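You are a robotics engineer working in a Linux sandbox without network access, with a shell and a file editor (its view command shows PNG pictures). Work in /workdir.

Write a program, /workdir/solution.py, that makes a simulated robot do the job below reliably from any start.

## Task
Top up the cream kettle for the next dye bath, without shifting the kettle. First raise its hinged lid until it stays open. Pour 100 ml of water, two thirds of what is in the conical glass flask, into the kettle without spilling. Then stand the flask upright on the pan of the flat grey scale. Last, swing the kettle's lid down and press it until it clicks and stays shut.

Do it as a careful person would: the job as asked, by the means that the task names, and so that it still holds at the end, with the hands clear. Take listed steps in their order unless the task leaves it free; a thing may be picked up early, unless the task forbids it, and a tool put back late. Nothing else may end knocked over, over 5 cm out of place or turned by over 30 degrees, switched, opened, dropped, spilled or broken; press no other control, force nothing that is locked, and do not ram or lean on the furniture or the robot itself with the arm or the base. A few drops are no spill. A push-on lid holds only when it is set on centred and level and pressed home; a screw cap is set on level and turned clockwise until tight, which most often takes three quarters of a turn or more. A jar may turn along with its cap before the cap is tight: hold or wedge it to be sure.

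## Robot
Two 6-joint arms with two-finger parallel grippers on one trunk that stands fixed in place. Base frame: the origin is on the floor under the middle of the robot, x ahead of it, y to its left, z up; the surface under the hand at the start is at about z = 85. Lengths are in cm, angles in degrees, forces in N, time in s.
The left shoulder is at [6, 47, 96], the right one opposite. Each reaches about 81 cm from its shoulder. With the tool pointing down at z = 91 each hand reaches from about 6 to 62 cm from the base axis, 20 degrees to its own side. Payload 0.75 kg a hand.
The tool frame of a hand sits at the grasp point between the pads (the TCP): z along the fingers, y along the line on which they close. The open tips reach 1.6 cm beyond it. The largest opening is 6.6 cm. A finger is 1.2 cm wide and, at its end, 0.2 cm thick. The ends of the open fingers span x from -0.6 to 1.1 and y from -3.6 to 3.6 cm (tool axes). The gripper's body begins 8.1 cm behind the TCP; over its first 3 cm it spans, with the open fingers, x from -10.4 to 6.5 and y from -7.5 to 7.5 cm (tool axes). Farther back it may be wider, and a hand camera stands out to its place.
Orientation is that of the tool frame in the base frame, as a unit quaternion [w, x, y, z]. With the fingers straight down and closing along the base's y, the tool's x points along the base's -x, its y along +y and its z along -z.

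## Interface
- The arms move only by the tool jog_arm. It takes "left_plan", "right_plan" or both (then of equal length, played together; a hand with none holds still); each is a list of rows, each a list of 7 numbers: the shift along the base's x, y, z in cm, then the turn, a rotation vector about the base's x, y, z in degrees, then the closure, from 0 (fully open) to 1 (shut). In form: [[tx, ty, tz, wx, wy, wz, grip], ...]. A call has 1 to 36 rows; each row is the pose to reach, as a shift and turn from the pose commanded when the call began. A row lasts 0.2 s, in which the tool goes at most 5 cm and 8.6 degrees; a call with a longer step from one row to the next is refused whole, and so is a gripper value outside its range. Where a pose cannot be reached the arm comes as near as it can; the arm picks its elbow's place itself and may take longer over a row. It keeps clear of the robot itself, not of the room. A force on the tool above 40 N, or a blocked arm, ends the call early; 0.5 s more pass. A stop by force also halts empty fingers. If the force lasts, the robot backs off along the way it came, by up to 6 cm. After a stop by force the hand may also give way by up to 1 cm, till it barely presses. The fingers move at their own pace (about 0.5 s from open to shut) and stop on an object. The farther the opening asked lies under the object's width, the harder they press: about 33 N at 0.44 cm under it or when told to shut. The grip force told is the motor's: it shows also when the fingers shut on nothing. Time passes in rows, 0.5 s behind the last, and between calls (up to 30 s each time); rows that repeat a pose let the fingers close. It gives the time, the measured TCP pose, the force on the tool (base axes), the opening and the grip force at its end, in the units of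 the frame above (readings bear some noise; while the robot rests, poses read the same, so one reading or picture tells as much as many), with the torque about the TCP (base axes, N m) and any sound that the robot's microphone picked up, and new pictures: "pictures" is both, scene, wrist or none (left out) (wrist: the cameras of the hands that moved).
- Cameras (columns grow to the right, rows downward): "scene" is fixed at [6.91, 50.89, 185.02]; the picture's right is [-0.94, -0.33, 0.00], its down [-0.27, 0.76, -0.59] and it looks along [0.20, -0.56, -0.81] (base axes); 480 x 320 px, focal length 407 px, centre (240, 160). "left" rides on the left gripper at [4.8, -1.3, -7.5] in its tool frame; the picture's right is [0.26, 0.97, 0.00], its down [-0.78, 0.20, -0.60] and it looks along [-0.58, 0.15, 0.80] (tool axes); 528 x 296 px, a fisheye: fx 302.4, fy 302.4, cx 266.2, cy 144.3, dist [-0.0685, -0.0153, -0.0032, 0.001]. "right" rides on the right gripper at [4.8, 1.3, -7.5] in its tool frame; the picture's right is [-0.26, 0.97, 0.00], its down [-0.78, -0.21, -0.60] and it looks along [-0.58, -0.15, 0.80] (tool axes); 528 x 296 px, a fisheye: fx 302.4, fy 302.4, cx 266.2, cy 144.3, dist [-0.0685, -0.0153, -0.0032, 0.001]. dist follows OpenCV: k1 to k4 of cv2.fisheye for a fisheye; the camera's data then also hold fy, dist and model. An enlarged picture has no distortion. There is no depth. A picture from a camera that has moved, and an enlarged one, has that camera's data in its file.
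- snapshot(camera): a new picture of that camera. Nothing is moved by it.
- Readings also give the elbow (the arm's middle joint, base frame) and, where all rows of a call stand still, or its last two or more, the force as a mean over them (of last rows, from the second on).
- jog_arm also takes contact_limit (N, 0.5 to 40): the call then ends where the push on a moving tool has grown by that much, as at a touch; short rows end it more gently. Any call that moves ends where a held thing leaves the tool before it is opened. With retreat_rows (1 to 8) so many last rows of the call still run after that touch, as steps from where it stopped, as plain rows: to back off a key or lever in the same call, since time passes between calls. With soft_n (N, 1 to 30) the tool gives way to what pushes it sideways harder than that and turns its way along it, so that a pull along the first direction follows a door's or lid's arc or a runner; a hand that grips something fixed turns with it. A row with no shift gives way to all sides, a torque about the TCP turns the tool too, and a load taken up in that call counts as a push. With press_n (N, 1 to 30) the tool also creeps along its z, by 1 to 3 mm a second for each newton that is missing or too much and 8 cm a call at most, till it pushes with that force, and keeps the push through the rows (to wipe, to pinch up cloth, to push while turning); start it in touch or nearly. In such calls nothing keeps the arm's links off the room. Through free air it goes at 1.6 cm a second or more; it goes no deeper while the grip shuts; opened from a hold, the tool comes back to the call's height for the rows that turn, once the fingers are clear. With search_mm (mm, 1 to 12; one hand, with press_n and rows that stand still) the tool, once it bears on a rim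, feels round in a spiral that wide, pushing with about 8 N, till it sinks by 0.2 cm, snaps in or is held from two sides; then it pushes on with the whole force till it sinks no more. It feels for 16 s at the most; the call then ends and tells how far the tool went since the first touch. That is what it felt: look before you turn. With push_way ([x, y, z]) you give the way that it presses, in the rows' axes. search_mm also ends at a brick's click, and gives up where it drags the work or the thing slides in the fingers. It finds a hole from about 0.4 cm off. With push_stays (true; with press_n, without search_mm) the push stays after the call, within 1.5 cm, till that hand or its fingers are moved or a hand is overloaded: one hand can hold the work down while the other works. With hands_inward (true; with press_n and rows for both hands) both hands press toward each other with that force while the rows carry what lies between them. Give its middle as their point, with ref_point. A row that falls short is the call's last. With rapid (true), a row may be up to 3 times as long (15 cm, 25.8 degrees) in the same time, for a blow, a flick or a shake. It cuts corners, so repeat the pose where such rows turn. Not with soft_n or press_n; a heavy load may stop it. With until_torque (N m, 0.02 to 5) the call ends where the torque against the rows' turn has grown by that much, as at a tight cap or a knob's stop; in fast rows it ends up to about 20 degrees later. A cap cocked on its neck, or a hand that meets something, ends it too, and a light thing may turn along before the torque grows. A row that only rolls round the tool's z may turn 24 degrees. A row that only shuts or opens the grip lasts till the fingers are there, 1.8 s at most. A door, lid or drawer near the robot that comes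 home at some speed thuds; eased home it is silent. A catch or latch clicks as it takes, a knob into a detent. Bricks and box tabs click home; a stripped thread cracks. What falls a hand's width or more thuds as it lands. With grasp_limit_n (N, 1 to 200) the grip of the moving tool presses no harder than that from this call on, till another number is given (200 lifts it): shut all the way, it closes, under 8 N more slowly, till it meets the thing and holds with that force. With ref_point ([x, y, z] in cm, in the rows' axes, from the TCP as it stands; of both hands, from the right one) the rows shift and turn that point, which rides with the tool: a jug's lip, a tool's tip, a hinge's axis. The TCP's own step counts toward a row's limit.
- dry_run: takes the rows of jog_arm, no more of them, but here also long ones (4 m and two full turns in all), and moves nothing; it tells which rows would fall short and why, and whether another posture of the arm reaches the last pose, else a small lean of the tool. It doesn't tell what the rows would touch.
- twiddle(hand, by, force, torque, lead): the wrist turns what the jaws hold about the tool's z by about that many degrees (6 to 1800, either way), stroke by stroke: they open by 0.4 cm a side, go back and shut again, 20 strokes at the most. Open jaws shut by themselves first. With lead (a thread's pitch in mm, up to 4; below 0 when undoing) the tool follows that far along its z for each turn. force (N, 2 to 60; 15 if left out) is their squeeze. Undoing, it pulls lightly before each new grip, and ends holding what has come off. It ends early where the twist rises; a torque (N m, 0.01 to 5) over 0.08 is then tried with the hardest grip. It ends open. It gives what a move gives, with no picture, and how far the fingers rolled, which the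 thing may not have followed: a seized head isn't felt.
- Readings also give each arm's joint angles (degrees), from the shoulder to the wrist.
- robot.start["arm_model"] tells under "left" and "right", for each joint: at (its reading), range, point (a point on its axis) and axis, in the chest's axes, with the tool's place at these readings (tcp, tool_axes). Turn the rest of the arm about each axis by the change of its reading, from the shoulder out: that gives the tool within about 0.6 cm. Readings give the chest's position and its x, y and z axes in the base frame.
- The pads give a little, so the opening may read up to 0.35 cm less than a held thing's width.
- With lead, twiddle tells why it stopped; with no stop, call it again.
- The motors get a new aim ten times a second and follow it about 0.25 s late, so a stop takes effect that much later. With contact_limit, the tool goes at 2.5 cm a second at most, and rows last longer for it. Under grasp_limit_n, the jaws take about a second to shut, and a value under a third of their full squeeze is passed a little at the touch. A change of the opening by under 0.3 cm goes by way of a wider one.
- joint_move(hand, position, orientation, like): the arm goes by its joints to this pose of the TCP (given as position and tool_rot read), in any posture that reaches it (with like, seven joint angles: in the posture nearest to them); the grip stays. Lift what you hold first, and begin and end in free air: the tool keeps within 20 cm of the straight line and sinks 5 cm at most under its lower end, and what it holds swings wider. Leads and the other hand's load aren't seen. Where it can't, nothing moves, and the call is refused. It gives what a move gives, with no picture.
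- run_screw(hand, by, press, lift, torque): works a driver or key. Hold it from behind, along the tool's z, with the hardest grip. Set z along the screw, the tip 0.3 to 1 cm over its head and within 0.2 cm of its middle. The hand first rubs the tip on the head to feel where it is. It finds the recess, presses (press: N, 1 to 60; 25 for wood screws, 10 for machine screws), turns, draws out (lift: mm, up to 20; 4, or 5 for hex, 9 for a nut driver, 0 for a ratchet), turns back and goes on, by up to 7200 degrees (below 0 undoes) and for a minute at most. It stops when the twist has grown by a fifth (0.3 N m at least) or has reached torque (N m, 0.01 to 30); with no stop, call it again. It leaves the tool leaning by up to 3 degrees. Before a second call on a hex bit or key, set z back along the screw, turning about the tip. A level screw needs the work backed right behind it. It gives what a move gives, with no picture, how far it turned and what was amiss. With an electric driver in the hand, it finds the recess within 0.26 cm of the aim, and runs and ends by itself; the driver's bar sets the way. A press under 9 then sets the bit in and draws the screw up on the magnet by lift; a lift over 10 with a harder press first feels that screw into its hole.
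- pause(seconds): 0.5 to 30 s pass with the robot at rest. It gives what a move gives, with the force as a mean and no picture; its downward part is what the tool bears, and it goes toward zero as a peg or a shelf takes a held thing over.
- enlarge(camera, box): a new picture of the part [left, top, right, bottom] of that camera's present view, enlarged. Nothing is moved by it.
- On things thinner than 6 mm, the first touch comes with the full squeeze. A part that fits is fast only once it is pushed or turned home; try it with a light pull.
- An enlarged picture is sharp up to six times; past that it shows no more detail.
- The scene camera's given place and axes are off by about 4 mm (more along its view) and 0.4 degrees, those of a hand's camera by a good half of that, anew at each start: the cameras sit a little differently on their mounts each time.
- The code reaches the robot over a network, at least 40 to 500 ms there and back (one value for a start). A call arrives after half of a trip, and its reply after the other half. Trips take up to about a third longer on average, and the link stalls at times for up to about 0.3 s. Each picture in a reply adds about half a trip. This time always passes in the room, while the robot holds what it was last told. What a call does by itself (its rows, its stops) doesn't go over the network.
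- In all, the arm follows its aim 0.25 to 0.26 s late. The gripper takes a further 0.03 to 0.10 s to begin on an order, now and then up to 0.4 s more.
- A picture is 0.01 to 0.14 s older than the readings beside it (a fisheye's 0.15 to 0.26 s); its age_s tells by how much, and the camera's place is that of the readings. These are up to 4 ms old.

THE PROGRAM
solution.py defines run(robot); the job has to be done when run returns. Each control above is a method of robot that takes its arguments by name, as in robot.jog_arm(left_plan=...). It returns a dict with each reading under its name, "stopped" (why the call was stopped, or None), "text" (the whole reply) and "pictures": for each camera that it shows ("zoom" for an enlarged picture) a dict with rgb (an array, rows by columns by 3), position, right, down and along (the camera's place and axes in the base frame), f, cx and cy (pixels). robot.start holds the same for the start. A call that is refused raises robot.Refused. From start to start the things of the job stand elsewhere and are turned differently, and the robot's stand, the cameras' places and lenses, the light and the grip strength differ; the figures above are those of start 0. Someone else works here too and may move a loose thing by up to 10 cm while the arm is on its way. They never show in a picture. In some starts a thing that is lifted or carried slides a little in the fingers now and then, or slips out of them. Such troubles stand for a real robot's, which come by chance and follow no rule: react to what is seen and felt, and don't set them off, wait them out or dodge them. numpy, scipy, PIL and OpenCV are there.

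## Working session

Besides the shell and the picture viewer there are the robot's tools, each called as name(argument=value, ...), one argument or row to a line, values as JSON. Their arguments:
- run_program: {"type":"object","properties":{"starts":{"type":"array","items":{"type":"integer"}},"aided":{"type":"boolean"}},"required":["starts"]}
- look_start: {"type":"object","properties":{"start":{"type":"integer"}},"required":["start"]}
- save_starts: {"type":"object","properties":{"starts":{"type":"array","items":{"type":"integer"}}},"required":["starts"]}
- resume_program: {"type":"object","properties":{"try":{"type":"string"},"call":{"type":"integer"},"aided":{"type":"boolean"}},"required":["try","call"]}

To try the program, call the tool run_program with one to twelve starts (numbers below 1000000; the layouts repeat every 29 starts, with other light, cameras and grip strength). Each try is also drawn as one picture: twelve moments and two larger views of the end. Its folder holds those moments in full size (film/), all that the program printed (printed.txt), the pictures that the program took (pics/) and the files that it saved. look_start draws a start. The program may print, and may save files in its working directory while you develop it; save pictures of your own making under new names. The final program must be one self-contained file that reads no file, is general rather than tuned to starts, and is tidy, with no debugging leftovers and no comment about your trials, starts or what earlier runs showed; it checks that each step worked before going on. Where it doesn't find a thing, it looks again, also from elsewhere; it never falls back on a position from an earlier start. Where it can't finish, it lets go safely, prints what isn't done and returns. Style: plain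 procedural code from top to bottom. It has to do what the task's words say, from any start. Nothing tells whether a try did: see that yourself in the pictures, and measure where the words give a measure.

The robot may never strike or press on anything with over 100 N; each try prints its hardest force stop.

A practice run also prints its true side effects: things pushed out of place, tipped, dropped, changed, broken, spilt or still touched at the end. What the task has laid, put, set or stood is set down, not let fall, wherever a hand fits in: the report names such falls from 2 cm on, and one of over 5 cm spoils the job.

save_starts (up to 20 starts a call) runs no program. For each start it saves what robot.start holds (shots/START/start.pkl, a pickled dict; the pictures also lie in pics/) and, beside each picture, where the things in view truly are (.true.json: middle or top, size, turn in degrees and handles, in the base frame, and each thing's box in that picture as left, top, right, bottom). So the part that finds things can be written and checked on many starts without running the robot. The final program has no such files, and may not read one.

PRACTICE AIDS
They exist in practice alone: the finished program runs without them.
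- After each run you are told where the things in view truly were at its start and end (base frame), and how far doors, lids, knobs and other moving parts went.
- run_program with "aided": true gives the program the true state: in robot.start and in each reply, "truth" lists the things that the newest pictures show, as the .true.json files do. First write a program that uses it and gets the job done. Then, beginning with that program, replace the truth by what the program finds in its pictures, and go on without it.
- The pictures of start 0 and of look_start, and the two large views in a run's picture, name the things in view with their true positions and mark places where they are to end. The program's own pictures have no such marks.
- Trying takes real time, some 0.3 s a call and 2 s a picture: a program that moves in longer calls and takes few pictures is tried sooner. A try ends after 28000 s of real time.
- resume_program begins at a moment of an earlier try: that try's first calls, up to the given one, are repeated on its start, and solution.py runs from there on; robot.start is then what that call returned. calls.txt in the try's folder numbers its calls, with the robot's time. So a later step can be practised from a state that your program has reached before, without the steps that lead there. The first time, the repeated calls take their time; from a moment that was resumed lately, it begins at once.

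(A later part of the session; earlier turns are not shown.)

```bash
cd /workdir; cat src/p1.py src/p2.py
```

```text
"""Top up the kettle from the flask, stand the flask on the scale and shut the lid.

The things are found by fitting their outlines to the pictures. The same fits correct the arms'
joint readings, so all poses below are true poses (4 x 4, cm) and all angles are in degrees.
"""
import itertools

import cv2
import numpy as np
from numpy.linalg import inv, norm
from scipy.spatial.transform import Rotation

UP = np.array([0., 0., 1.])
TABLE = 85.

# The arms. Joints: waist, upper arm (0 is upright), elbow, forearm roll, wrist pitch, wrist roll.
SHOULDER = {'left': np.array([6., 47., 96.]), 'right': np.array([6., -47., 96.])}
SIDE = {'left': -1, 'right': 1}
UPPER_ARM, FOREARM, HAND = 30.59, 30., 19.97
TOOL_AXES = np.array([[0., 0., 1.], [0., 1., 0.], [-1., 0., 0.]])
LOWEST = np.array([-175., -92.7, 5., -175., -105., -175.])
HIGHEST = np.array([175., 81.3, 166.8, 175., 126., 175.])
PARKED = np.array([0., -15., 75., 0., 85., 0.])
STRETCHED = 45.  # under this bend of the elbow, the joints' friction reads as a large force on the tool
OPENING = 6.6

# The things, each in its own frame on the table. Profiles are (radius, height).
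KETTLE_WALL = np.array([(7.94, 1.34), (7.91, 2.72), (7.14, 10.), (5.98, 19.57)])  # handle at +x
LID = np.array([(5.9, 19.6), (5.9, 20.03), (3.56, 20.5), (1.78, 20.65)])
LID_FRONT = -4.28
HINGE = np.array([6.2, 0., 19.9])
KNOB = np.array([-1.28, 0., 22.1])
KNOB_CAP = np.array([(1., -.42), (1.19, -.15), (1.19, .15), (1., .42)])
LID_OPEN, LID_STAYS = 82., 78.  # its stop, and the angle from which it springs there
FLASK_CONE = np.array([(4.19, .4), (1.7, 10.75)])
LIP = 14.35
FLASK_LIP = np.array([(1.77, 14.2), (1.87, LIP), (1.77, 14.5)])
FLASK_INSIDE = np.array([(4.16, .27), (1.45, 10.1), (1.45, 14.5)])
FLASK_BRIM = np.array([1.87, 14.42])  # where the lip shows as a dark band
FLASK_FOOT = .2  # the height at which the bottom shows as a dark line
SCALE_SIZE = np.array([10.95, 8.45, 1.8])  # half length, half width, height; display at -x
PAN = np.array([1.8, 0., 1.8])
MIDDLE = {'kettle': 14., 'flask': 6., 'scale': 1.8}
RADIUS = {'kettle': 16., 'flask': 10., 'scale': 14.}
GLASS = np.array([(r * np.cos(a), r * np.sin(a), z) for a in np.arange(12) * np.pi / 6
                  for z in np.linspace(0, 14.5, 9) for r in [np.interp(z, *FLASK_CONE.T[::-1])]])
GOOD = {'kettle': .3, 'lid': .27, 'flask': .3, 'scale': .35}  # the least quality of a fit that counts
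CLUTTER = 1.2  # the height of small things that may lie on the bench

# The job.
FULL_ML, POUR_ML = 150., 100.
FIRST_TILT, ML_PER_DEGREE = 92.2, 9.  # this tilt leaves a little over a third; what each degree more pours
KNOB_OPENING = 4.6
NECK = 12.2  # the height at which the flask is held
LIFT = 7.

now = {}    # the newest readings, and what the program knows of the job
world = {}  # places (x, y, yaw) of the things, and the errors of the arms and cameras
views = []  # the fits that `world` rests on


# ---------------------------------------------------------------------------------- geometry

def rot(vector):
    return cv2.Rodrigues(np.radians(np.asarray(vector, float)))[0]


def rotvec(matrix):
    return np.degrees(cv2.Rodrigues(np.ascontiguousarray(matrix[:3, :3]))[0].ravel())


def unit(v):
    return v / norm(v, axis=-1, keepdims=True)


def heading(azimuth, elevation=0.):
    a, e = np.radians([azimuth, elevation])
    return np.array([np.cos(a) * np.cos(e), np.sin(a) * np.cos(e), np.sin(e)])


def bearing(v):
    return np.degrees(np.arctan2(v[1], v[0]))


def pose(place=(0, 0, 0), turn=(0, 0, 0)):
    matrix = np.eye(4)
    matrix[:3, :3] = rot(turn) if np.ndim(turn) == 1 else turn
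    matrix[:3, 3] = place
    return matrix


def about(point, turn):
    return pose(point, turn) @ pose(-np.asarray(point))


def apply(matrix, points):
    return points @ matrix[:3, :3].T + matrix[:3, 3]


def axes(z, y):
    return np.column_stack([np.cross(y, z), y, z])


def standing(place, floor=TABLE):
    return pose([place[0], place[1], floor], [0, 0, place[2]])


def resting(thing, place):
    """A thing's pose at a place: on the bench, or the flask on the scale."""
    if thing == 'flask' and 'scale' in world:
        if (abs(inv(standing(world['scale'])) @ standing(place))[:2, 3] < SCALE_SIZE[:2]).all():
            return standing(place, TABLE + SCALE_SIZE[2])
    return standing(place)


def middle_of(thing, place):
    return apply(resting(thing, place), MIDDLE[thing] * UP)


def drawn_back(tool, by=6.):
    return tool @ pose([0, 0, -by])


def lid_turn(angle):
    return about(HINGE, [0, angle, 0])


def forward(hand, q):
    """The tool's pose, the elbow and the wrist at these joint angles."""
    upper = rot([0, 0, q[0]]) @ rot([0, q[1] - 90, 0])
    fore = upper @ rot([0, q[2], 0])
    tool = fore @ rot([q[3], 0, 0]) @ rot([0, q[4], 0]) @ rot([q[5], 0, 0])
    elbow = SHOULDER[hand] + UPPER_ARM * upper[:, 0]
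    wrist = elbow + FOREARM * fore[:, 0]
    return pose(wrist + HAND * tool[:, 0], tool @ TOOL_AXES), elbow, wrist


def inverse(hand, tool):
    """The postures (wrist bent one way or the other) that put the tool at this pose."""
    w = tool[:3, 3] - HAND * tool[:3, 2] - SHOULDER[hand]
    d = norm(w)
    if not 10 < d < UPPER_ARM + FOREARM - .3:
        return []
    bend = np.degrees(np.arccos((d * d - UPPER_ARM ** 2 - FOREARM ** 2) / (2 * UPPER_ARM * FOREARM)))
    lean = 90 - np.degrees(np.arcsin(w[2] / d)
                           + np.arccos((UPPER_ARM ** 2 + d * d - FOREARM ** 2) / (2 * UPPER_ARM * d)))
    m = (rot([0, 0, bearing(w)]) @ rot([0, lean - 90 + bend, 0])).T @ tool[:3, :3] @ TOOL_AXES.T
    pitch = np.degrees(np.arccos(np.clip(m[0, 0], -1, 1)))
    return [np.array([bearing(w), lean, bend, bearing([-s * m[2, 0], s * m[1, 0]]), s * pitch,
                      bearing([s * m[0, 2], s * m[0, 1]])]) for s in (1, -1)]


def read_joints(hand):
    j, s = now[hand + '_joint angles'], SIDE[hand]
    return np.array([s * j[0], j[1] + 11.3, j[3] - 11.2, s * j[4], j[5], s * j[6]])


def joints(hand):
    return read_joints(hand) + world[hand][6:]


def tool_pose(hand):
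    return forward(hand, joints(hand))[0]


# ------------------------------------------------------------------------------------ shapes

def rings(profile, n=72):
    a = np.linspace(0, 2 * np.pi, n, endpoint=False)
    return np.vstack([np.column_stack([r * np.cos(a), r * np.sin(a), np.full(n, z)]) for r, z in profile])


def curve(points, gap, closed=False, flat=None):
    """Evenly spaced edge points along a line: rows of place and direction."""
    flat = points if flat is None else flat
    if closed:
        points, flat = np.vstack([points, points[:1]]), np.vstack([flat, flat[:1]])
    run = np.r_[0, np.cumsum(norm(np.diff(flat, axis=0), axis=1))]
    at = np.arange(gap / 2, run[-1], gap)
    here, ahead = (np.column_stack([np.interp(at + d, run, c) for c in points.T]) for d in (0, .02))
    return np.hstack([here, ahead - here])


def outline(points, eye, gap):
    """The edge points round a convex body as seen from the eye."""
    sight = points.mean(0) - eye
    seen = (points - eye) @ axes(unit(sight), unit(np.cross(sight, [.3, .9, .1])))
    flat = seen[:, :2] / seen[:, 2:] * norm(sight)
    hull = cv2.convexHull(flat.astype(np.float32), returnPoints=False)[:, 0]
    return curve(points[hull], gap, True, flat[hull])


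def corner(u, v):
    """The signed distance from the region where both u and v are below zero."""
    return np.hypot(np.maximum(u, 0), np.maximum(v, 0)) + np.minimum(np.maximum(u, v), 0)


def kettle_gap(points, angle):
    """How far points of the kettle's frame lie outside its body, handle, lid and knob."""
    x, y, z = points.T
    body = corner(np.hypot(x, y) - np.interp(z, *KETTLE_WALL.T[::-1]), z - KETTLE_WALL[-1, 1])
    handle = corner(np.hypot(corner(x - 10.4, abs(z - 11) - 4.8) - 2.2, y) - 1.13, 5 - x)
    on_lid = apply(lid_turn(-angle), points)
    x, y, z = on_lid.T
    r = np.hypot(x, y)
    lid = corner(np.maximum(r - LID[0, 0], LID_FRONT - x),
                 np.maximum(LID[0, 1] - z, z - np.interp(r, *LID[:0:-1].T)))
    x, y, z = (on_lid - KNOB).T
    return np.min([body, handle, lid, corner(np.hypot(x, y) - 1.19, abs(z) - .42)], axis=0)


def unhidden(edge, eye, angle, reach=24):
    rays = edge[:, None, :3] + unit(eye - edge[:, :3])[:, None] * np.arange(.6, reach, .4)[:, None]
    return edge[kettle_gap(rays.reshape(-1, 3), angle).reshape(len(edge), -1).min(1) > -.18]


def facing(edge, eye):
    return ((eye - edge[:, :3]) * edge[:, :3])[:, :2].sum(1) > 0


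def lid_edges(eye, angle):
    lid = rings(LID)
    lid[:, 0] = np.maximum(lid[:, 0], LID_FRONT)
    rim = outline(apply(lid_turn(angle), lid), eye, .4)
    if angle < 10:
        rim = rim[~facing(rim, eye) | (rim[:, 0] < LID_FRONT + .3)]
    knob = outline(apply(lid_turn(angle), rings(KNOB_CAP, 36) + KNOB), eye, .2)
    return unhidden(np.vstack([rim, knob]), eye, angle)


def body_edges(eye, angle):
    wall = outline(rings(KETTLE_WALL), eye, .6)
    wall = wall[(wall[:, 2] < 19.2) & ((wall[:, 0] > -4.2) | (wall[:, 2] < 12))]
    rim = curve(rings(KETTLE_WALL[-1:]), .4, True)
    rim = rim[facing(rim, eye) & (abs(rim[:, 0] - .6) < 4.8)]
    a = np.radians(np.linspace(-55, 55, 45))
    r = 5.98 + 2.11 * np.exp(-(a / .31) ** 2)
    spout = curve(np.column_stack([-r * np.cos(a), r * np.sin(a), np.full(45, 19.55)]), .4)
    grip = curve(np.array([[6.2, 0, 17.7], [10.4, 0, 18], [12.07, 0, 16.4], [12.57, 0, 14.57],
                           [12.57, 0, 5.9], [11.1, 0, 4], [8, 0, 4]]), .7)
    across = np.hstack([1.13 * unit(np.cross(grip[:, 3:], grip[:, :3] - eye)), 0 * grip[:, 3:]])
    parts = [wall, rim, spout, grip + across, grip - across]
    if eye[0] > -3 and angle < 10:
        barrel = rings([(.35, -1.9), (.35, 1.9)], 16)[:, [0, 2, 1]] + HINGE + [.1, 0, .06]
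        parts.append(outline(barrel, eye, .4))
    return unhidden(np.vstack(parts), eye, angle)


def water_profile(ml):
    """Bottom and surface of so much water in the upright flask."""
    z = np.linspace(FLASK_INSIDE[0, 1], 8, 200)
    r = np.interp(z, *FLASK_INSIDE.T[::-1])
    held = np.r_[0, np.cumsum(np.pi * (r[1:] * r[:-1]) * np.diff(z))]
    return np.array([FLASK_INSIDE[0], [np.interp(ml, held, r), np.interp(ml, held, z)]])


def glass_edges(eye, above):
    cone = outline(rings(FLASK_CONE), eye, .3)
    neck = outline(rings([FLASK_CONE[1], (1.7, 14.)]), eye, .3)
    return np.vstack([cone[(cone[:, 2] > above) & (cone[:, 2] < 10.4)],
                      neck[(neck[:, 2] > 11) & (neck[:, 2] < 13.5)], outline(rings(FLASK_LIP), eye, .25)])


def flask_edges(eye, ml):
    water = water_profile(ml)
    sides = outline(rings(water), eye, .3)
    return np.vstack([curve(rings(water[1:]), .3, True), sides[sides[:, 2] < water[1, 1] - .3],
                      glass_edges(eye, water[1, 1] + .5)])


def held_edges(eye):
    return np.vstack([glass_edges(eye, 0), outline(rings(FLASK_LIP), eye, .1)])


def level_edges(eye, ml):
    water = water_profile(ml)
    return np.vstack([curve(rings(water[1:]), .15, True), glass_edges(eye, water[1, 1] + .5)])


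def lip_edges(eye):
    """The lip's outline and inner edge, about its own middle."""
    return np.vstack([outline(rings(FLASK_LIP - [0, LIP]), eye, .1), curve(rings([(1.5, .1)]), .15, True)])


def scale_plate():
    corners = rings([(2., SCALE_SIZE[2]), (2., SCALE_SIZE[2] - .6)], 40)
    return corners + np.sign(corners + 1e-6) * np.r_[SCALE_SIZE[:2] - 2., 0]


def scale_edges(eye):
    z = SCALE_SIZE[2]
    display = np.array([[-9.85, -3, z], [-7.45, -3, z], [-7.45, 3, z], [-9.85, 3, z]])
    return np.vstack([outline(scale_plate(), eye, .6), curve(display, .4, True),
                      curve(rings([(.9, z + .15)]) + [-8.6, -5.5, 0], .4, True)])


def edges(thing, eye):
    """The edges that a thing shows to an eye, in its own frame and in its present state."""
    if thing == 'kettle':
        return np.vstack([body_edges(eye, now['lid']), lid_edges(eye, now['lid'])])
    return flask_edges(eye, now['ml']) if thing == 'flask' else scale_edges(eye)


# ---------------------------------------------------------------------------------- pictures

def prepare(camera, picture):
    """Adds brightness and colour layers to a picture, and notes where its camera was told to be."""
    rgb = picture['rgb'].astype(np.float32)
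    r, g, b = np.log(rgb + 12).transpose(2, 0, 1)
    layers = np.dstack([np.log(rgb.mean(2) + 12), 1.2 * (r - b), 1.2 * (g - (r + b) / 2)])
    told = pose(picture['position'], np.column_stack([picture[k] for k in ('right', 'down', 'along')]))
    pic = dict(picture, camera=camera, layers=cv2.GaussianBlur(layers, (0, 0), .7), mount=told,
               usable=np.pad(np.ones(np.subtract(r.shape, 6), np.uint8), 3))
    if camera != 'scene':
        pic['joints'] = read_joints(camera)
        pic['mount'] = inv(forward(camera, pic['joints'])[0]) @ told
        finger = np.array([[.9, 0, 1.9], [-.9, 0, 1.9], [.9, .6, 1.9], [-1.9, 0, -6], [1.9, 0, -4],
                           [1.9, 3.2, -3], [1.9, 3.2, -5.5], [-1.9, 3.2, -6]])
        finger[:, 1] += now[camera + '_gripper_width'] / 2 - .15
        for s in (1, -1):
            uv = project(pic, apply(inv(pic['mount']), finger * [1, s, 1]))
            cv2.fillConvexPoly(pic['usable'], cv2.convexHull(np.clip(uv, -9e3, 9e3).astype(np.int32)), 0)
    return pic


def camera_pose(pic, errors):
    e = errors[pic['camera']]
    mount = pose(pic['mount'][:3, 3] + e[:3], rot(e[3:6]) @ pic['mount'][:3, :3])
    return mount if pic['camera'] == 'scene' else forward(pic['camera'], pic['joints'] + e[6:])[0] @ mount


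def project(pic, points):
    """Pixels of points that are given in the camera's frame."""
    xy, z = points[..., :2], points[..., 2:]
    if pic.get('model') == 'fisheye':
        r = norm(xy, axis=-1, keepdims=True) + 1e-9
        t = np.minimum(np.arctan2(r, z), 1.45)
        size = t * np.polyval([*pic['dist'][::-1], 1], t * t) / r
    else:
        size = 1 / np.maximum(z, .5)
    return [pic['cx'], pic['cy']] + pic['f'] * xy * size


def sample(image, uv, border=cv2.BORDER_REPLICATE):
    return cv2.remap(image, (uv - .5).astype(np.float32), None, cv2.INTER_LINEAR, borderMode=border)


def in_picture(pic, seen, edge):
    """The edge points that the picture shows, their pixels and their normals."""
    uv = project(pic, apply(seen, edge[:, :3]))
    along = unit(project(pic, apply(seen, edge[:, :3] + edge[:, 3:])) - uv + 1e-12)
    shown = sample(pic['usable'], uv[None], cv2.BORDER_CONSTANT)[0] > 0
    return edge[shown, :3], uv[shown], along[shown, ::-1] * [1, -1]


def match(pic, uv, normal, reach):
    """How far along its normal each point's best edge lies, and how clear that edge is."""
    steps = np.arange(-reach - 1, reach + 1.01, .5)
    line = uv[:, None] + normal[:, None] * steps[:, None]
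    colour = np.mean([sample(pic['layers'], line + normal[:, None, ::-1] * [k, -k]) for k in range(-2, 3)], 0)
    strength = norm(colour[:, 4:] - colour[:, :-4], axis=2)
    before, here, after = strength[:, :-2], strength[:, 1:-1], strength[:, 2:]
    clear = np.where((here > before) & (here >= after), here / (here + .12), 0)
    best = np.arange(len(uv)), (clear * np.exp(-(steps[3:-3] / reach) ** 2)).argmax(1)
    fine = .5 * (before - after)[best] / ((before - 2 * here + after)[best] - 1e-9)
    return steps[3:-3][best[1]] + .5 * np.clip(fine, -1, 1), clear[best]


def edge_maps(pic):
    """For twelve directions, how clear an edge of that direction lies near each pixel."""
    if 'maps' not in pic:
        dx, dy = cv2.Sobel(pic['layers'], -1, 1, 0) / 4, cv2.Sobel(pic['layers'], -1, 0, 1) / 4
        slopes = [norm(dx * c + dy * s, axis=2) for c, s, _ in map(heading, range(0, 180, 15))]
        pure = [np.maximum(slopes[k] - slopes[k - 6], 0) * pic['usable'] for k in range(12)]
        pic['maps'] = np.array([cv2.GaussianBlur(m / (m + .12), (0, 0), 1.3) for m in pure], np.float32)
    return pic['maps']


def agreement(pic, seen, edge):
    """How well the picture's edges agree with these."""
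    _, uv, normal = in_picture(pic, seen, edge)
    way = np.round(bearing(normal.T) / 15).astype(int) % 12
    return edge_maps(pic)[way, uv[:, 1].astype(int), uv[:, 0].astype(int)].sum() / (len(uv) + 20)


def stands_out(pic, seen, edge):
    """Whether these edges suit the picture far better here than all round, as they do not on rough things."""
    beside = [pose(turn=np.degrees(20 / pic['f']) * heading(a)) @ seen for a in range(0, 360, 45)]
    return agreement(pic, seen, edge) > 2.4 * np.mean([agreement(pic, other, edge) for other in beside])


def slide(pic, guesses, shape, span):
    """Slides each guessed pose over the picture by up to span pixels; gives the best."""
    maps = np.pad(edge_maps(pic), ((0, 0), (span, span), (span, span)))
    best = -1, guesses[0]
    for seen in guesses:
        edge = shape(inv(seen)[:3, 3])
        _, uv, normal = in_picture(pic, seen, edge)
        score = np.zeros((2 * span + 1,) * 2)
        for (u, v), k in zip(uv.astype(int), np.round(bearing(normal.T) / 15).astype(int) % 12):
            score += maps[k, v:v + 2 * span + 1, u:u + 2 * span + 1]
        score /= np.sqrt(len(edge))
        if score.max() > best[0]:
            dv, du = np.subtract(np.unravel_index(score.argmax(), score.shape), span)
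            best = score.max(), pose(turn=np.degrees([-dv, du, 0]) / pic['f']) @ seen
    return best[1]


def nudge(step, middle):
    return pose(step[:3]) @ about(middle * UP, step[3:])


def difference(a, b, middle):
    """The step that nudges pose a to pose b."""
    d = inv(a) @ b
    return np.r_[apply(d, middle * UP) - middle * UP, rotvec(d)]


def fit(pic, seen, shape, middle, slack, reaches=(8, 5, 3, 2.5)):
    """Fits a shape's pose in the camera's frame to the picture's edges, within about this slack."""
    start, prior = seen, np.diag(1 / np.square(slack))
    for reach in reaches:
        edge = shape(inv(seen)[:3, 3])
        points, uv, normal = in_picture(pic, seen, edge)
        if len(points) < 30:
            return dict(seen=seen, quality=0.)
        offset, clear = match(pic, uv, normal, reach)
        slope = np.column_stack([((project(pic, apply(seen, points + d)) - uv) * normal).sum(1) * 100
                                 for d in np.eye(3) / 100])
        slope = np.hstack([slope, np.radians(np.cross(points - middle * UP, slope))])
        pull, step = prior @ difference(seen, start, middle), np.zeros(6)
        for _ in range(6):
            weight = clear ** 2 / (1 + ((slope @ step - offset) / max(.7, reach / 4)) ** 2)
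            sure = (slope.T * weight) @ slope
            step = np.linalg.solve(sure + prior, slope.T @ (weight * offset) + pull)
        seen = seen @ nudge(step, middle)
    miss = offset - slope @ step
    return dict(seen=seen, sure=sure, rest=np.linalg.solve(sure + prior / 50, slope.T @ (weight * miss)),
                quality=np.mean(clear * np.exp(-(miss / 1.5) ** 2)) * min(1, 2.5 * len(points) / len(edge)))


def misfit(view, guess):
    seen = inv(camera_pose(view, guess)) @ standing(guess[view['place']], view['floor'])
    return view['weight'] @ (difference(view['seen'], seen, view['middle']) - view['rest'])


def remember(pic, thing, found):
    """Adds a fit to the views, and works out the places and errors that suit all views best."""
    shape_error = np.diag(np.square([.04, .04, .04, .15, .15, .3]))
    values, vectors = np.linalg.eigh(inv(inv(found['sure'] / 2 + 1e-6 * np.eye(6)) + shape_error))
    views.append(dict(found, place=thing, middle=MIDDLE[thing], floor=resting(thing, world[thing])[2, 3],
                      camera=pic['camera'], mount=pic['mount'], joints=pic.get('joints'),
                      weight=(vectors * np.sqrt(abs(values))).T))
    spread = {'scene': [.5] * 3 + [.3] * 3, 'left': [.18] * 3 + [.2] * 3 + [2.5] * 6}
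    spread['right'] = spread['left']
    ends = np.cumsum([len(v) for v in world.values()])
    columns = {name: np.arange(end - len(world[name]), end) for name, end in zip(world, ends)}
    prior = np.concatenate([1 / np.square(spread.get(name, [30.] * 3)) for name in world])
    for trust in (30, 10, 4, 4):
        total = np.diag(prior)
        pull = -prior * np.concatenate([v * (name in spread) for name, v in world.items()])
        for view in views:
            miss, slope = misfit(view, world), np.zeros((6, len(prior)))
            for name in (view['camera'], view['place']):
                for column, d in zip(columns[name], np.eye(len(world[name])) / 50):
                    slope[:, column] = 50 * (misfit(view, {**world, name: world[name] + d}) - miss)
            weight = 1 / (1 + (norm(miss) / trust) ** 2)
            total += weight * slope.T @ slope
            pull -= weight * slope.T @ miss
        step = np.linalg.solve(total, pull)
        for name in world:
            world[name] = world[name] + step[columns[name]]


def forget(thing):
    """A thing has left its place. Its old views still tell of the arms' errors."""
    if thing in world:
        former = f'{thing} formerly {len(world)}'
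        world[former] = world.pop(thing)
        for view in views:
            if view['place'] == thing:
                view['place'] = former


def blob(thing, eye):
    """The border of the patch by which a thing stands out from the bench."""
    if thing == 'kettle':
        wall = outline(rings(KETTLE_WALL), eye, 1.5)
        rim = outline(rings(KETTLE_WALL[-1:]), eye, 1.) * [1, 1, 1, -1, -1, -1]
        return np.vstack([wall[wall[:, 2] < 19], rim[unit(rim[:, :2]) @ unit(eye[:2]) > .3]])
    if thing == 'flask':
        return outline(rings(water_profile(now['ml'])), eye, .6)
    return outline(scale_plate(), eye, 1.5)


def candidates(pic, thing, near):
    """The likeliest places on the bench: the kettle is lighter than it, water and scale are greyer."""
    camera = camera_pose(pic, world)
    layer = cv2.GaussianBlur(pic['layers'] @ np.float32([1, 0, 0] if thing == 'kettle' else [.4, -1, 0]),
                             (0, 0), .8)
    gap, band = (.5, .5) if thing == 'flask' else (1., 1.)
    grid = np.array([[x, y, 0] for x in np.arange(-4, 4, gap) for y in np.arange(-4, 4, gap)])
    found = []
    for x, y, yaw in itertools.product(range(20, 70, 8), range(-60, 61, 8),
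                                       range(-90, 90, 10) if thing == 'scale' else [0]):
        if near is not None and norm(near[:2] - [x, y]) > 17:
            continue
        seen = inv(camera) @ standing([x, y, yaw])
        points, _, normal = in_picture(pic, seen, border := blob(thing, inv(seen)[:3, 3]))
        if len(points) < .6 * len(border):
            continue
        uv = project(pic, apply(seen, points + (grid @ rot([0, 0, yaw]))[:, None]))
        out = normal * band * pic['f'] / norm(seen[:3, 3])
        contrast = np.tanh((sample(layer, uv - out) - sample(layer, uv + out)) / .25)
        score = contrast.mean(1) - .5 * contrast.std(1)
        found.append((score.max(), *(grid[score.argmax()] + [x, y, yaw])))
    places = []
    for _, *place in sorted(found, reverse=True):
        if len(places) < 4 and all(norm(np.subtract(place, other)[:2]) > 4 for other in places):
            places.append(np.array(place))
    return places if near is None else places + [near]
```

```bash
cd /workdir; cat src/p3.py src/p4.py
```

```text
# -------------------------------------------------------------------------------------- room

def arm_balls(hand, q, opening):
    """Balls (x, y, z, radius) that cover the arm: from the ends of the fingers over the gripper to the elbow."""
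    tool, elbow, wrist = forward(hand, q)
    finger = [(.2, .2, .9, .8), (0, .5, -1.2, .7), (0, .8, -2.8, 1.1), (0, 1.3, -4.6, 1.6), (0, 1.6, -6.8, 1.9)]
    balls = np.array([(x, s * (opening / 2 + y), z, r) for x, y, z, r in finger for s in (1, -1)] + [
        (0, 5.3, -9.8, 2.5), (0, -5.3, -9.8, 2.5), (0, 2.6, -9.8, 2.8), (0, -2.6, -9.8, 2.8),
        (5.3, 1.3 * SIDE[hand], -8.2, 1.5), (3.5, 0, -9.8, 1.8), (-4.5, 0, -10.5, 2.2), (-7.8, 0, -10.4, 3.1),
        (0, 0, -13.5, 3.5), (0, 0, -17, 3.5), (0, 0, -20, 4),
        *itertools.product((-1.4, 1.4), (-6.9, 6.9), (-8., -10.6), [.8])])
    balls[:, :3] = apply(tool, balls[:, :3])
    return np.vstack([balls, np.c_[np.linspace(wrist, elbow, 8)[1:], np.full(7, 4.)]])


def self_gap(hand, q):
    """How far the hand keeps from its own arm's base and upper arm, as the robot reckons it."""
    read = q - world[hand][6:]
    balls, upper = arm_balls(hand, read, OPENING)[:20], unit(forward(hand, read)[1] - SHOULDER[hand])
    off = balls[:, :3] - SHOULDER[hand]
    return (np.minimum(corner(norm(off[:, :2], axis=1), off[:, 2]),
                       norm(off - np.maximum(off @ upper, 0)[:, None] * upper, axis=1)) - balls[:, 3]).min() - 6


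def clearance(hand, q, opening=OPENING, lid=None, at=None, hold=None):
    """The least gap between the arm, with the flask that it holds, and all that is round it.

    at names a thing that the hand is taking hold of; hold is the tool's pose in the held flask's frame.
    """
    balls = arm_balls(hand, q, opening)
    x, y, z, r = balls.T
    gaps = [z - r - TABLE - CLUTTER * (1 if at == 'flask' or hold is not None else 2),
            np.maximum(68 - x, z - 120) - r, np.hypot(x + 3, y) - r - 6]
    if q[2] > 110:
        gaps.append(self_gap(hand, q))
    if 'flask' in world and hold is None and at != 'flask':
        gaps.append(corner(np.hypot(x - world['flask'][0], y - world['flask'][1]) - 4.2, z - TABLE - 16.5) - r)
    if 'kettle' in world:
        if hold is not None:
            glass = apply(forward(hand, q)[0] @ inv(hold), GLASS)
            balls = np.vstack([balls, np.c_[glass, np.zeros(len(glass))]])
        balls = balls[4:] if at == 'kettle' else balls
        near = apply(inv(standing(world['kettle'])), balls[:, :3])
        gaps.append(np.minimum(kettle_gap(near, now['lid'] if lid is None else lid),
                               norm(near - [-6.3, 0, 17.7], axis=1) - 2.4) - balls[:, 3])
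    return min(gap.min() for gap in gaps)


def comfortable(q):
    """Away from the joints' stops and from the postures in which the tool is hard to steer."""
    return min((q - LOWEST).min(), (HIGHEST - q).min()) > 6 and q[2] > 18 and 13 < abs(q[4]) < 112


def stretch(path):
    """A cost that grows as the elbow straightens along a path."""
    bend = min(q[2] for q in path)
    return max(STRETCHED - bend, 0) + 4 * max(STRETCHED - 10 - bend, 0)


def between(a, b, step=2., turn=5.):
    """Poses on the straight way from a to b, b included."""
    twist = rotvec(b[:3, :3] @ a[:3, :3].T)
    n = int(max(norm(b[:3, 3] - a[:3, 3]) / step, norm(twist) / turn)) + 1
    return [pose(a[:3, 3] + (b - a)[:3, 3] * s, rot(twist * s) @ a[:3, :3]) for s in np.arange(1, n + 1) / n]


def trace(hand, q, poses, strict=True):
    """The joint angles that go on from q through these poses, or None."""
    path = []
    for tool in poses:
        postures = [p for p in inverse(hand, tool) if p[4] * q[4] > 0]
        if not postures or abs(postures[0] - q).max() > 60 or strict and not comfortable(postures[0]):
            return None
        q = postures[0]
        path.append(q)
    return path


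def route(hand, start, goal, gap):
    """Corners of a way through joint space that keeps this gap, or None."""
    ends = [(q, clearance(hand, q) - .3) for q in (start, goal)]

    def free(a, b):
        return all(clearance(hand, q) > min(gap, *(c + abs(q - end).max() / 30 for end, c in ends))
                   for q in np.linspace(a, b, int(abs(b - a).max() / 4) + 2))

    if free(start, goal):
        return [goal]
    dice = np.random.default_rng(0)
    for wide in np.linspace(.3, 2.5, 500):
        shift = dice.normal([0, -12, -8, 0, 0, 0], [18, 15, 18, 25, 25, 25]) * wide
        for shares in ([.5], [.1, .9]):
            corners = [start + (goal - start) * s + shift for s in shares] + [goal]
            if all(comfortable(q) and clearance(hand, q) > gap for q in corners[:-1]) and all(
                    free(a, b) for a, b in zip([start] + corners, corners)):
                return corners
    return None


# ------------------------------------------------------------------------------------ moving

def call(name, **arguments):
    reply = getattr(now['robot'], name)(**arguments)
    now.update({key: value for key, value in reply.items() if value is not None})
    now['clicked'] |= 'click' in reply['text']
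    return reply


def need(condition, complaint):
    if not condition:
        raise RuntimeError(complaint)


def lag(hand, q, way):
    """How far the joints trail their command, by friction and weight, when they go this way."""
    tool, elbow, wrist = forward(hand, q)
    upper, fore, grasp = np.array([elbow - SHOULDER[hand], wrist - elbow, tool[:3, 2]]) @ heading(q[0])
    on_elbow = .111 * fore + .63 * grasp
    on_shoulder = on_elbow + .203 * upper
    return (way * np.array([.24, .55 + .11 * abs(on_shoulder), .58, .33, .38, .28])
            - [0, .22 * on_shoulder, .12 * on_elbow, 0, 0, 0])


def hop(hand, aim):
    """A joint move to the posture with these readings. Tells whether the arm got there."""
    tool, s = forward(hand, aim)[0], SIDE[hand]
    like = np.array([s * aim[0], aim[1] - 11.3, 0, aim[2] + 11.2, s * aim[3], aim[4], s * aim[5]])
    turn = np.roll(Rotation.from_matrix(tool[:3, :3]).as_quat(), 1)
    try:
        reply = call('joint_move', hand=hand, position=tool[:3, 3].tolist(), orientation=turn.tolist(),
                     like=like.tolist())
    except now['robot'].Refused:
        return False
    now[hand + ' aim'] = read_joints(hand) if reply['stopped'] else aim
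    return not reply['stopped']


def travel(hand, goal, gap=4.):
    """Takes the empty hand to a posture by short joint moves. Tells whether it got there."""
    corners = route(hand, joints(hand), goal, gap)
    if corners is None:
        return False
    now[hand + ' lead'] = np.zeros((3, 6))
    for a, b in zip([joints(hand)] + corners, corners):
        for q in np.linspace(a, b, int((abs(b - a) / [30, 25, 30, 60, 45, 90]).max()) + 2)[1:]:
            aim = q - world[hand][6:] + lag(hand, q, np.sign(b - a))
            aim[4] = np.copysign(max(abs(aim[4]), 10), aim[4])
            if not (hop(hand, aim) or drive(hand, np.linspace(joints(hand), q, 12)[1:])):
                return False
    return True


def park(hand):
    need(travel(hand, PARKED) or travel(hand, PARKED, 2.), f'the {hand} arm found no way back')


def drive(hand, path, free=True, tries=6):
    """Moves through true joint angles, a row each, leading every joint by its lag.

    After a move through free air, what the joints missed goes into their next lead.
    Tells whether the move ran to its end.
    """
    q, way, lead = joints(hand), np.zeros(6, int), now[hand + ' lead']
    aims = [now[hand + ' aim']]
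    for target in path:
        moves = abs(target - q) > .06
        way, q = np.where(moves, np.sign(target - q), way).astype(int), np.where(moves, target, q)
        aim = np.where(way, q - world[hand][6:] + lag(hand, q, way) + lead[way, range(6)], aims[-1])
        pace = np.interp(min(aim[2], aims[-1][2]), [25, 35, STRETCHED, 60], [.3, .6, 2, 9])  # of the shoulder
        rows = max(len(between(forward(hand, aims[-1])[0], forward(hand, aim)[0], 4.5, 8)),
                   int(abs(aim - aims[-1])[1] / pace))
        aims += list(np.linspace(aims[-1], aim, rows + 1)[1:])
    for first in range(0, len(aims) - 1, 36):
        start, *tools = [forward(hand, aim)[0] for aim in aims[first:first + 37]]
        plan = [[*(tool - start)[:3, 3], *rotvec(tool @ inv(start)), now[hand + ' grip']] for tool in tools]
        reply = call('jog_arm', **{hand + '_plan': np.array(plan).tolist()})
        now[hand + ' aim'] = aims[first + len(plan)]
        if reply['stopped'] or 'out of reach' in reply['text']:
            now[hand + ' aim'] = read_joints(hand) + (0 if reply['stopped'] else lag(hand, q, 0))
            # Friction alone can stop a stretched arm. It sags at such a stop, so it is raised before it goes on.
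            if tries and 'force' in (reply['stopped'] or '') and joints(hand)[2] < STRETCHED:
                hop(hand, read_joints(hand) + lag(hand, joints(hand), 0) - [0, 2.5, 0, 0, 0, 0])
                return drive(hand, path[norm(path - joints(hand), axis=1).argmin():], free, tries - 1)
            return False
    if free:
        missed = lead[way, range(6)] + q - joints(hand)
        lead[way, range(6)] = np.clip(missed, -1, 1)
        now[hand + ' aim'] = now[hand + ' aim'] - (missed - lead[way, range(6)])
    return True


def move(hand, tool, step=2., free=True):
    """Moves the tool in a straight line to this pose. Tells whether the move ran to its end."""
    path = trace(hand, joints(hand), between(tool_pose(hand), tool, step), strict=False)
    need(path, f'the {hand} arm cannot reach on')
    return drive(hand, path, free)


def settle(hand, tool, within=.12):
    """Corrects a small miss of the tool's pose."""
    for _ in range(3):
        miss = difference(tool, tool_pose(hand), 0)
        if norm(miss[:3]) < within and norm(miss[3:]) < 5 * within or not move(hand, tool):
            break


def grip(hand, opening, **options):
    now[hand + ' grip'] = 1 - opening / OPENING
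    return call('jog_arm', **{hand + '_plan': [[0] * 6 + [now[hand + ' grip']]] * 3}, **options)


# ----------------------------------------------------------------------------------- looking

def photograph(camera, point=None, radius=None):
    """A new picture, enlarged round a point if one is given. The arms are blanked in the scene's."""
    if point is None:
        pic = prepare(camera, call('snapshot', camera=camera)['pictures'][camera])
        now[camera + ' picture'] = pic
    else:
        whole = now[camera + ' picture']
        at = apply(inv(camera_pose(whole, world)), point)
        size = np.array(whole['usable'].shape[::-1])
        half = size / 2 * np.clip(2 * radius * whole['f'] / norm(at) / size[1], 1 / 6, .98)
        centre = np.clip(project(whole, at), half, size - half)
        box = np.r_[centre - half, centre + half].astype(int).tolist()
        pic = prepare(camera, call('enlarge', camera=camera, box=box)['pictures']['zoom'])
    if camera == 'scene':
        for hand in SIDE:
            balls = arm_balls(hand, joints(hand), now[hand + '_gripper_width'])
            at = apply(inv(camera_pose(pic, world)), balls[:, :3])
            for uv, r in zip(project(pic, at), (balls[:, 3] + .5) * pic['f'] / np.maximum(at[:, 2], 10)):
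                cv2.circle(pic['usable'], np.clip(uv, -9e3, 9e3).astype(int).tolist(), int(r), 0, -1)
    return pic


def calibrated(camera):
    return camera == 'scene' or sum(view['camera'] == camera for view in views) >= 3


def examine(pic, thing, place, turns=(0,), span=14):
    """Fits a thing near a place, trying these turns of it. The fit also tells the place found."""
    def shape(eye):
        return edges(thing, eye)

    camera = camera_pose(pic, world)
    rolls, slack = [0], [1.5, 1.5, .4, .5, .5, 6]
    if not calibrated(pic['camera']):
        rolls, span, slack = range(-8, 9, 2), 45, [2, 2, 2, 4, 4, 6]
    guesses = [pose(turn=[0, 0, roll]) @ inv(camera) @ resting(thing, place + [0, 0, turn])
               for roll in rolls for turn in turns]
    seen = slide(pic, guesses, shape, span)
    found = fit(pic, seen, shape, MIDDLE[thing], slack)
    there = camera @ found['seen']
    middle = apply(there, MIDDLE[thing] * UP)
    sight = middle - camera[:3, 3]
    middle += sight * np.clip((middle_of(thing, place) - middle)[2] / min(sight[2], -1), -.1, .1)
    return dict(found, at=np.r_[middle[:2], bearing(there[:, 0])])


def search(camera, thing, near=None):
    """Looks for a thing all over a camera's view of the bench, or only near a place. Notes it if it is found."""
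    whole, finds = photograph(camera), []
    turns = {'kettle': range(0, 360, 8), 'scale': (-6, 0, 6, 174, 180, 186), 'flask': (0,)}[thing]
    for place in candidates(whole, thing, near):
        pic = photograph(camera, middle_of(thing, place), RADIUS[thing]) if camera == 'scene' else whole
        found = examine(pic, thing, place, turns, 40)
        if found['quality'] > GOOD[thing] and stands_out(pic, found['seen'], edges(thing, inv(found['seen'])[:3, 3])):
            finds.append((pic, found))
            if found['quality'] > GOOD[thing] + .2:
                break
    if finds:
        pic, found = max(finds, key=lambda find: find[1]['quality'])
        forget(thing)
        world[thing] = found['at']
        remember(pic, thing, found)
    return bool(finds)


def camera_postures(hand, target, wishes, gap):
    """Postures that turn the hand's camera to a target from (azimuth, elevation, distance, roll)."""
    postures = []
    for azimuth, elevation, distance, roll in wishes:
        along = -heading(bearing(SHOULDER[hand] - target) + azimuth, elevation)
        camera = pose(target - distance * along,
                      axes(along, np.cross(along, unit(np.cross(along, UP)))) @ rot([0, 0, roll]))
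        postures += [q for q in inverse(hand, camera @ inv(now[hand + ' picture']['mount']))
                     if comfortable(q) and max(abs(q[3]), abs(q[5])) < 125 and clearance(hand, q) > gap]
    return postures


def find(thing):
    """Looks for a thing with the scene camera, and then from the hands."""
    if search('scene', thing):
        return
    forget(thing)
    for hand in (['right', 'left'] if thing == 'flask' else ['left', 'right']):
        travel(hand, PARKED - [25 * SIDE[hand], 0, 0, 0, 0, 0])
        if search('scene', thing):
            return
        for swing in (0, 25, 50):
            if travel(hand, PARKED + [swing * SIDE[hand], 0, -10, 0, 0, 0]) and search(hand, thing):
                return
        travel(hand, PARKED)
    need(False, f'the {thing} was not found')


def has_moved(thing, hand=None, touched=False):
    """Checks on a thing with the hand's camera, else the scene's, and notes its place anew if it has moved.

    Gives None where it cannot be seen.
    """
    cameras = [hand, 'scene'] if hand else ['scene']
    for camera in cameras:
        middle = middle_of(thing, world[thing])
        pic = photograph(camera) if camera == hand else photograph(camera, middle, RADIUS[thing])
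        found = examine(pic, thing, world[thing])
        if found['quality'] > GOOD[thing]:
            change = found['at'] - world[thing]
            moved = norm(change[:2]) > .8 or thing != 'flask' and abs((change[2] + 180) % 360 - 180) > 4
            if moved or touched:
                forget(thing)
                world[thing] = found['at']
            if moved or touched or camera == hand:
                remember(pic, thing, found)
            return bool(moved)
    before = world[thing]
    if any(search(camera, thing, before) for camera in cameras[::-1]):
        return bool(norm((world[thing] - before)[:2]) > .8)
    return None


def calibrate(hand, thing, count):
    """Views a thing from postures that differ widely, which tells the errors of the arm's readings."""
    wishes = list(itertools.product(range(-75, 76, 25), (25, 40, 55), (26, 34), (-70, -35, 0, 35, 70)))
    tried = [view['joints'] for view in views if view['camera'] == hand]
    goal = len(tried) + count
    for _ in range(2 * count + 2):
        if sum(view['camera'] == hand for view in views) >= goal:
            return
        gap, here = 4. if calibrated(hand) else 7., joints(hand)
        postures = camera_postures(hand, middle_of(thing, world[thing]), wishes, gap)
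        need(postures, f'the {hand} hand cannot look at the {thing}')
        weights = np.array([2, 2, 1.5, 1, 1, .7])
        q = max(postures, key=lambda q: min([110] + [norm((q - other) * weights) for other in tried])
                - .5 * abs(q - here).max() - stretch([q]))
        tried.append(q)
        if travel(hand, q, gap):
            call('pause', seconds=.5)
            has_moved(thing)
            pic = photograph(hand)
            found = examine(pic, thing, world[thing], span=30)
            if found['quality'] > GOOD[thing]:
                remember(pic, thing, found)
    need(calibrated(hand), f'the {hand} camera does not show the {thing}')


# ----------------------------------------------------------------------------------- the lid

def on_knob(hold, angle, off=0):
    return pose(np.zeros(3) + off) @ standing(world['kettle']) @ lid_turn(angle) @ hold


def lid_plan(hand, first, last):
    """The easiest way to pinch the knob and swing the lid: its cost, the hold and the first posture."""
    best = np.inf, None, None
    angles = np.linspace(first, last, 9)
    for azimuth, slope in itertools.product(range(0, 360, 5), (18, 13, 28, 45)):
        turn = axes(-heading(azimuth, slope), heading(azimuth + 90))
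        hold = pose(KNOB - .1 * UP - turn @ [.25, 0, .7], turn)
        swing = [on_knob(hold, angle) for angle in angles]
        for q in inverse(hand, drawn_back(swing[0])):
            path = trace(hand, q, [drawn_back(swing[0]), *swing, drawn_back(swing[-1])])
            if not path:
                continue
            cost = (abs(np.diff(path[1:-1], axis=0)).sum(0) @ [1, 1, 1, 1, 1, .5] + .1 * abs(q - PARKED).sum()
                    + 8 * max(18 - slope, 0) + 2 * stretch(path))
            if cost < best[0] and all(clearance(hand, p, 4.6, angle, at='kettle') > .9
                                      for p, angle in zip(path, [first, *angles, last])):
                best = cost, hold, q
    return best


def lid_in_scene():
    """About how far the scene camera sees the lid stand open, or None."""
    pic = photograph('scene', apply(standing(world['kettle']), 21 * UP), 17)
    seen = inv(camera_pose(pic, world)) @ standing(world['kettle'])
    body = fit(pic, seen, lambda eye: body_edges(eye, now['lid']), MIDDLE['kettle'], [.3] * 3 + [.4] * 3, (5, 3))
    angles = np.arange(-1., 90)
    scores = [agreement(pic, body['seen'], lid_edges(inv(body['seen'])[:3, 3], angle)) for angle in angles]
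    return angles[np.argmax(scores)] if max(scores) > 1.8 * np.median(scores) else None


def see_knob(hand, angles, off=0):
    """Fits the lid, from each of these angles, to the hand's picture.

    Gives the lid's angle and how far the knob lies from its reckoned place at that angle, or None.
    """
    pic = photograph(hand)
    camera, kettle = camera_pose(pic, world), standing(world['kettle'])
    fits = {angle: fit(pic, inv(camera) @ pose(np.zeros(3) + off) @ kettle, lambda eye: lid_edges(eye, angle),
                       KNOB[2], [.2] * 3 + ([1, 3, 1] if angle else [.2] * 3), (12, 8, 5, 3))
            for angle in angles}
    angle = max(fits, key=lambda angle: fits[angle]['quality'])
    if fits[angle]['quality'] < GOOD['lid']:
        return None
    lid = camera @ fits[angle]['seen'] @ lid_turn(angle)
    if angle > 0:
        x, _, z = (inv(kettle) @ lid)[:3, 2]
        angle = min(bearing([z, x]), LID_OPEN)
    return angle, apply(lid, KNOB) - apply(kettle @ lid_turn(angle), KNOB)


def note_lid(hand):
    """Looks whether the lid is shut or how far it stands open. Tells whether that could be seen."""
    seen = see_knob(hand, (0, 70, 74, 78, 82))
    angle = seen[0] if seen else lid_in_scene()
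    if angle is not None:
        now['lid'] = 0. if angle < 35 else min(angle, LID_OPEN)
    return angle is not None


def pinched(hand):
    return 1.8 < now[hand + '_gripper_width'] < 2.6


def pinch_knob(hand, hold):
    """Centres the open fingers on the knob by sight and shuts them. Gives the knob's offset, or None."""
    off = np.zeros(3)
    for back in (2.5, 0, 0, 0, 0, 0):
        tool = drawn_back(on_knob(hold, now['lid'], off), back)
        if not move(hand, tool):
            return None
        settle(hand, tool, .3 if back else .12)
        seen = see_knob(hand, [now['lid'] + d for d in ((0, -3, 3) if now['lid'] else (0,))], off)
        if not seen:
            return None
        now['lid'], off = seen
        if (abs(difference(on_knob(hold, *seen), tool_pose(hand), 0)[:3]) < [.17, .1, .3]).all():
            break
    grip(hand, 0, grasp_limit_n=10)
    return off if pinched(hand) else None


def swing(hand, last, off):
    """Swings the pinched lid to this angle. Gives the tool's pose on the lid, or None if it was stopped."""
    hold = inv(on_knob(np.eye(4), now['lid'], off)) @ tool_pose(hand)
    angles = np.linspace(now['lid'], last, int(abs(last - now['lid']) / 3) + 2)[1:]
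    path = trace(hand, joints(hand), [on_knob(hold, angle, off) for angle in angles], strict=False)
    need(path, f'the {hand} arm cannot follow the lid')
    arrived = drive(hand, path, free=False)
    now['lid'] = last
    return hold if arrived else None


def let_go_of_knob(hand):
    """Opens the fingers and draws back. Tells whether the lid could be seen from there."""
    grip(hand, KNOB_OPENING)
    move(hand, drawn_back(tool_pose(hand)))
    call('pause', seconds=1.)
    return note_lid(hand)


def take_knob(last):
    """Pinches the knob for a swing to this angle. Gives the hand and the knob's offset."""
    for _ in range(5):
        first = now['lid']
        hand = min(SIDE, key=lambda hand: lid_plan(hand, first, last)[0] + 60 * (hand == 'right'))
        if hand != now.get('lid hand', hand):
            park(now['lid hand'])
        now['lid hand'] = hand
        if not any(view['camera'] == hand and view['place'].startswith('kettle') for view in views):
            calibrate(hand, 'kettle', 4)
        _, hold, q = lid_plan(hand, first, last)
        need(hold is not None, 'neither hand can reach the knob of the lid')
        grip(hand, KNOB_OPENING)
        if travel(hand, q, 3.):
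            call('pause', seconds=.5)
            note_lid(hand)
            if not has_moved('kettle', hand) and abs(now['lid'] - first) < 12:
                off = pinch_knob(hand, hold)
                if off is not None:
                    return hand, off
                let_go_of_knob(hand)
                park(hand)
        has_moved('kettle', touched=True)
    need(False, 'the knob of the lid could not be pinched')


def open_lid():
    """Swings the lid up to just short of its stop, where pulling on would drag the kettle."""
    for _ in range(3):
        hand, off = take_knob(LID_OPEN)
        swing(hand, max(now['lid'], 76), off)
        for _ in range(3):
            call('pause', seconds=.5)
            now['lid'], off = see_knob(hand, (70, 74, 78, 82), off) or (now['lid'], off)
            if now['lid'] > LID_STAYS + .5 or not pinched(hand):
                break
            swing(hand, LID_OPEN - 1, off)
        seen = let_go_of_knob(hand)
        park(hand)
        has_moved('kettle', touched=True)
        if seen and now['lid'] > LID_STAYS:
            now['clicked'] = False
            return
    need(False, 'the lid does not stay open')


def shut_lid():
    """Swings the lid down and presses on, a little at a time, till its catch clicks."""
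    for _ in range(3):
        hand, off = take_knob(0)
        if now['lid'] > 0:
            now['clicked'] = False
        hold = swing(hand, min(now['lid'], 5), off)
        for depth in np.arange(0, 2.1, .4):
            if hold is None or not pinched(hand) or depth and now['clicked']:
                break
            move(hand, pose(-depth * UP) @ on_knob(hold, 0, off), step=.25, free=False)
        now['lid'] = 0.
        seen = let_go_of_knob(hand)
        park(hand)
        if seen and now['lid'] == 0 and now['clicked']:
            return
        has_moved('kettle', touched=True)
    need(False, 'the lid did not click shut')
```

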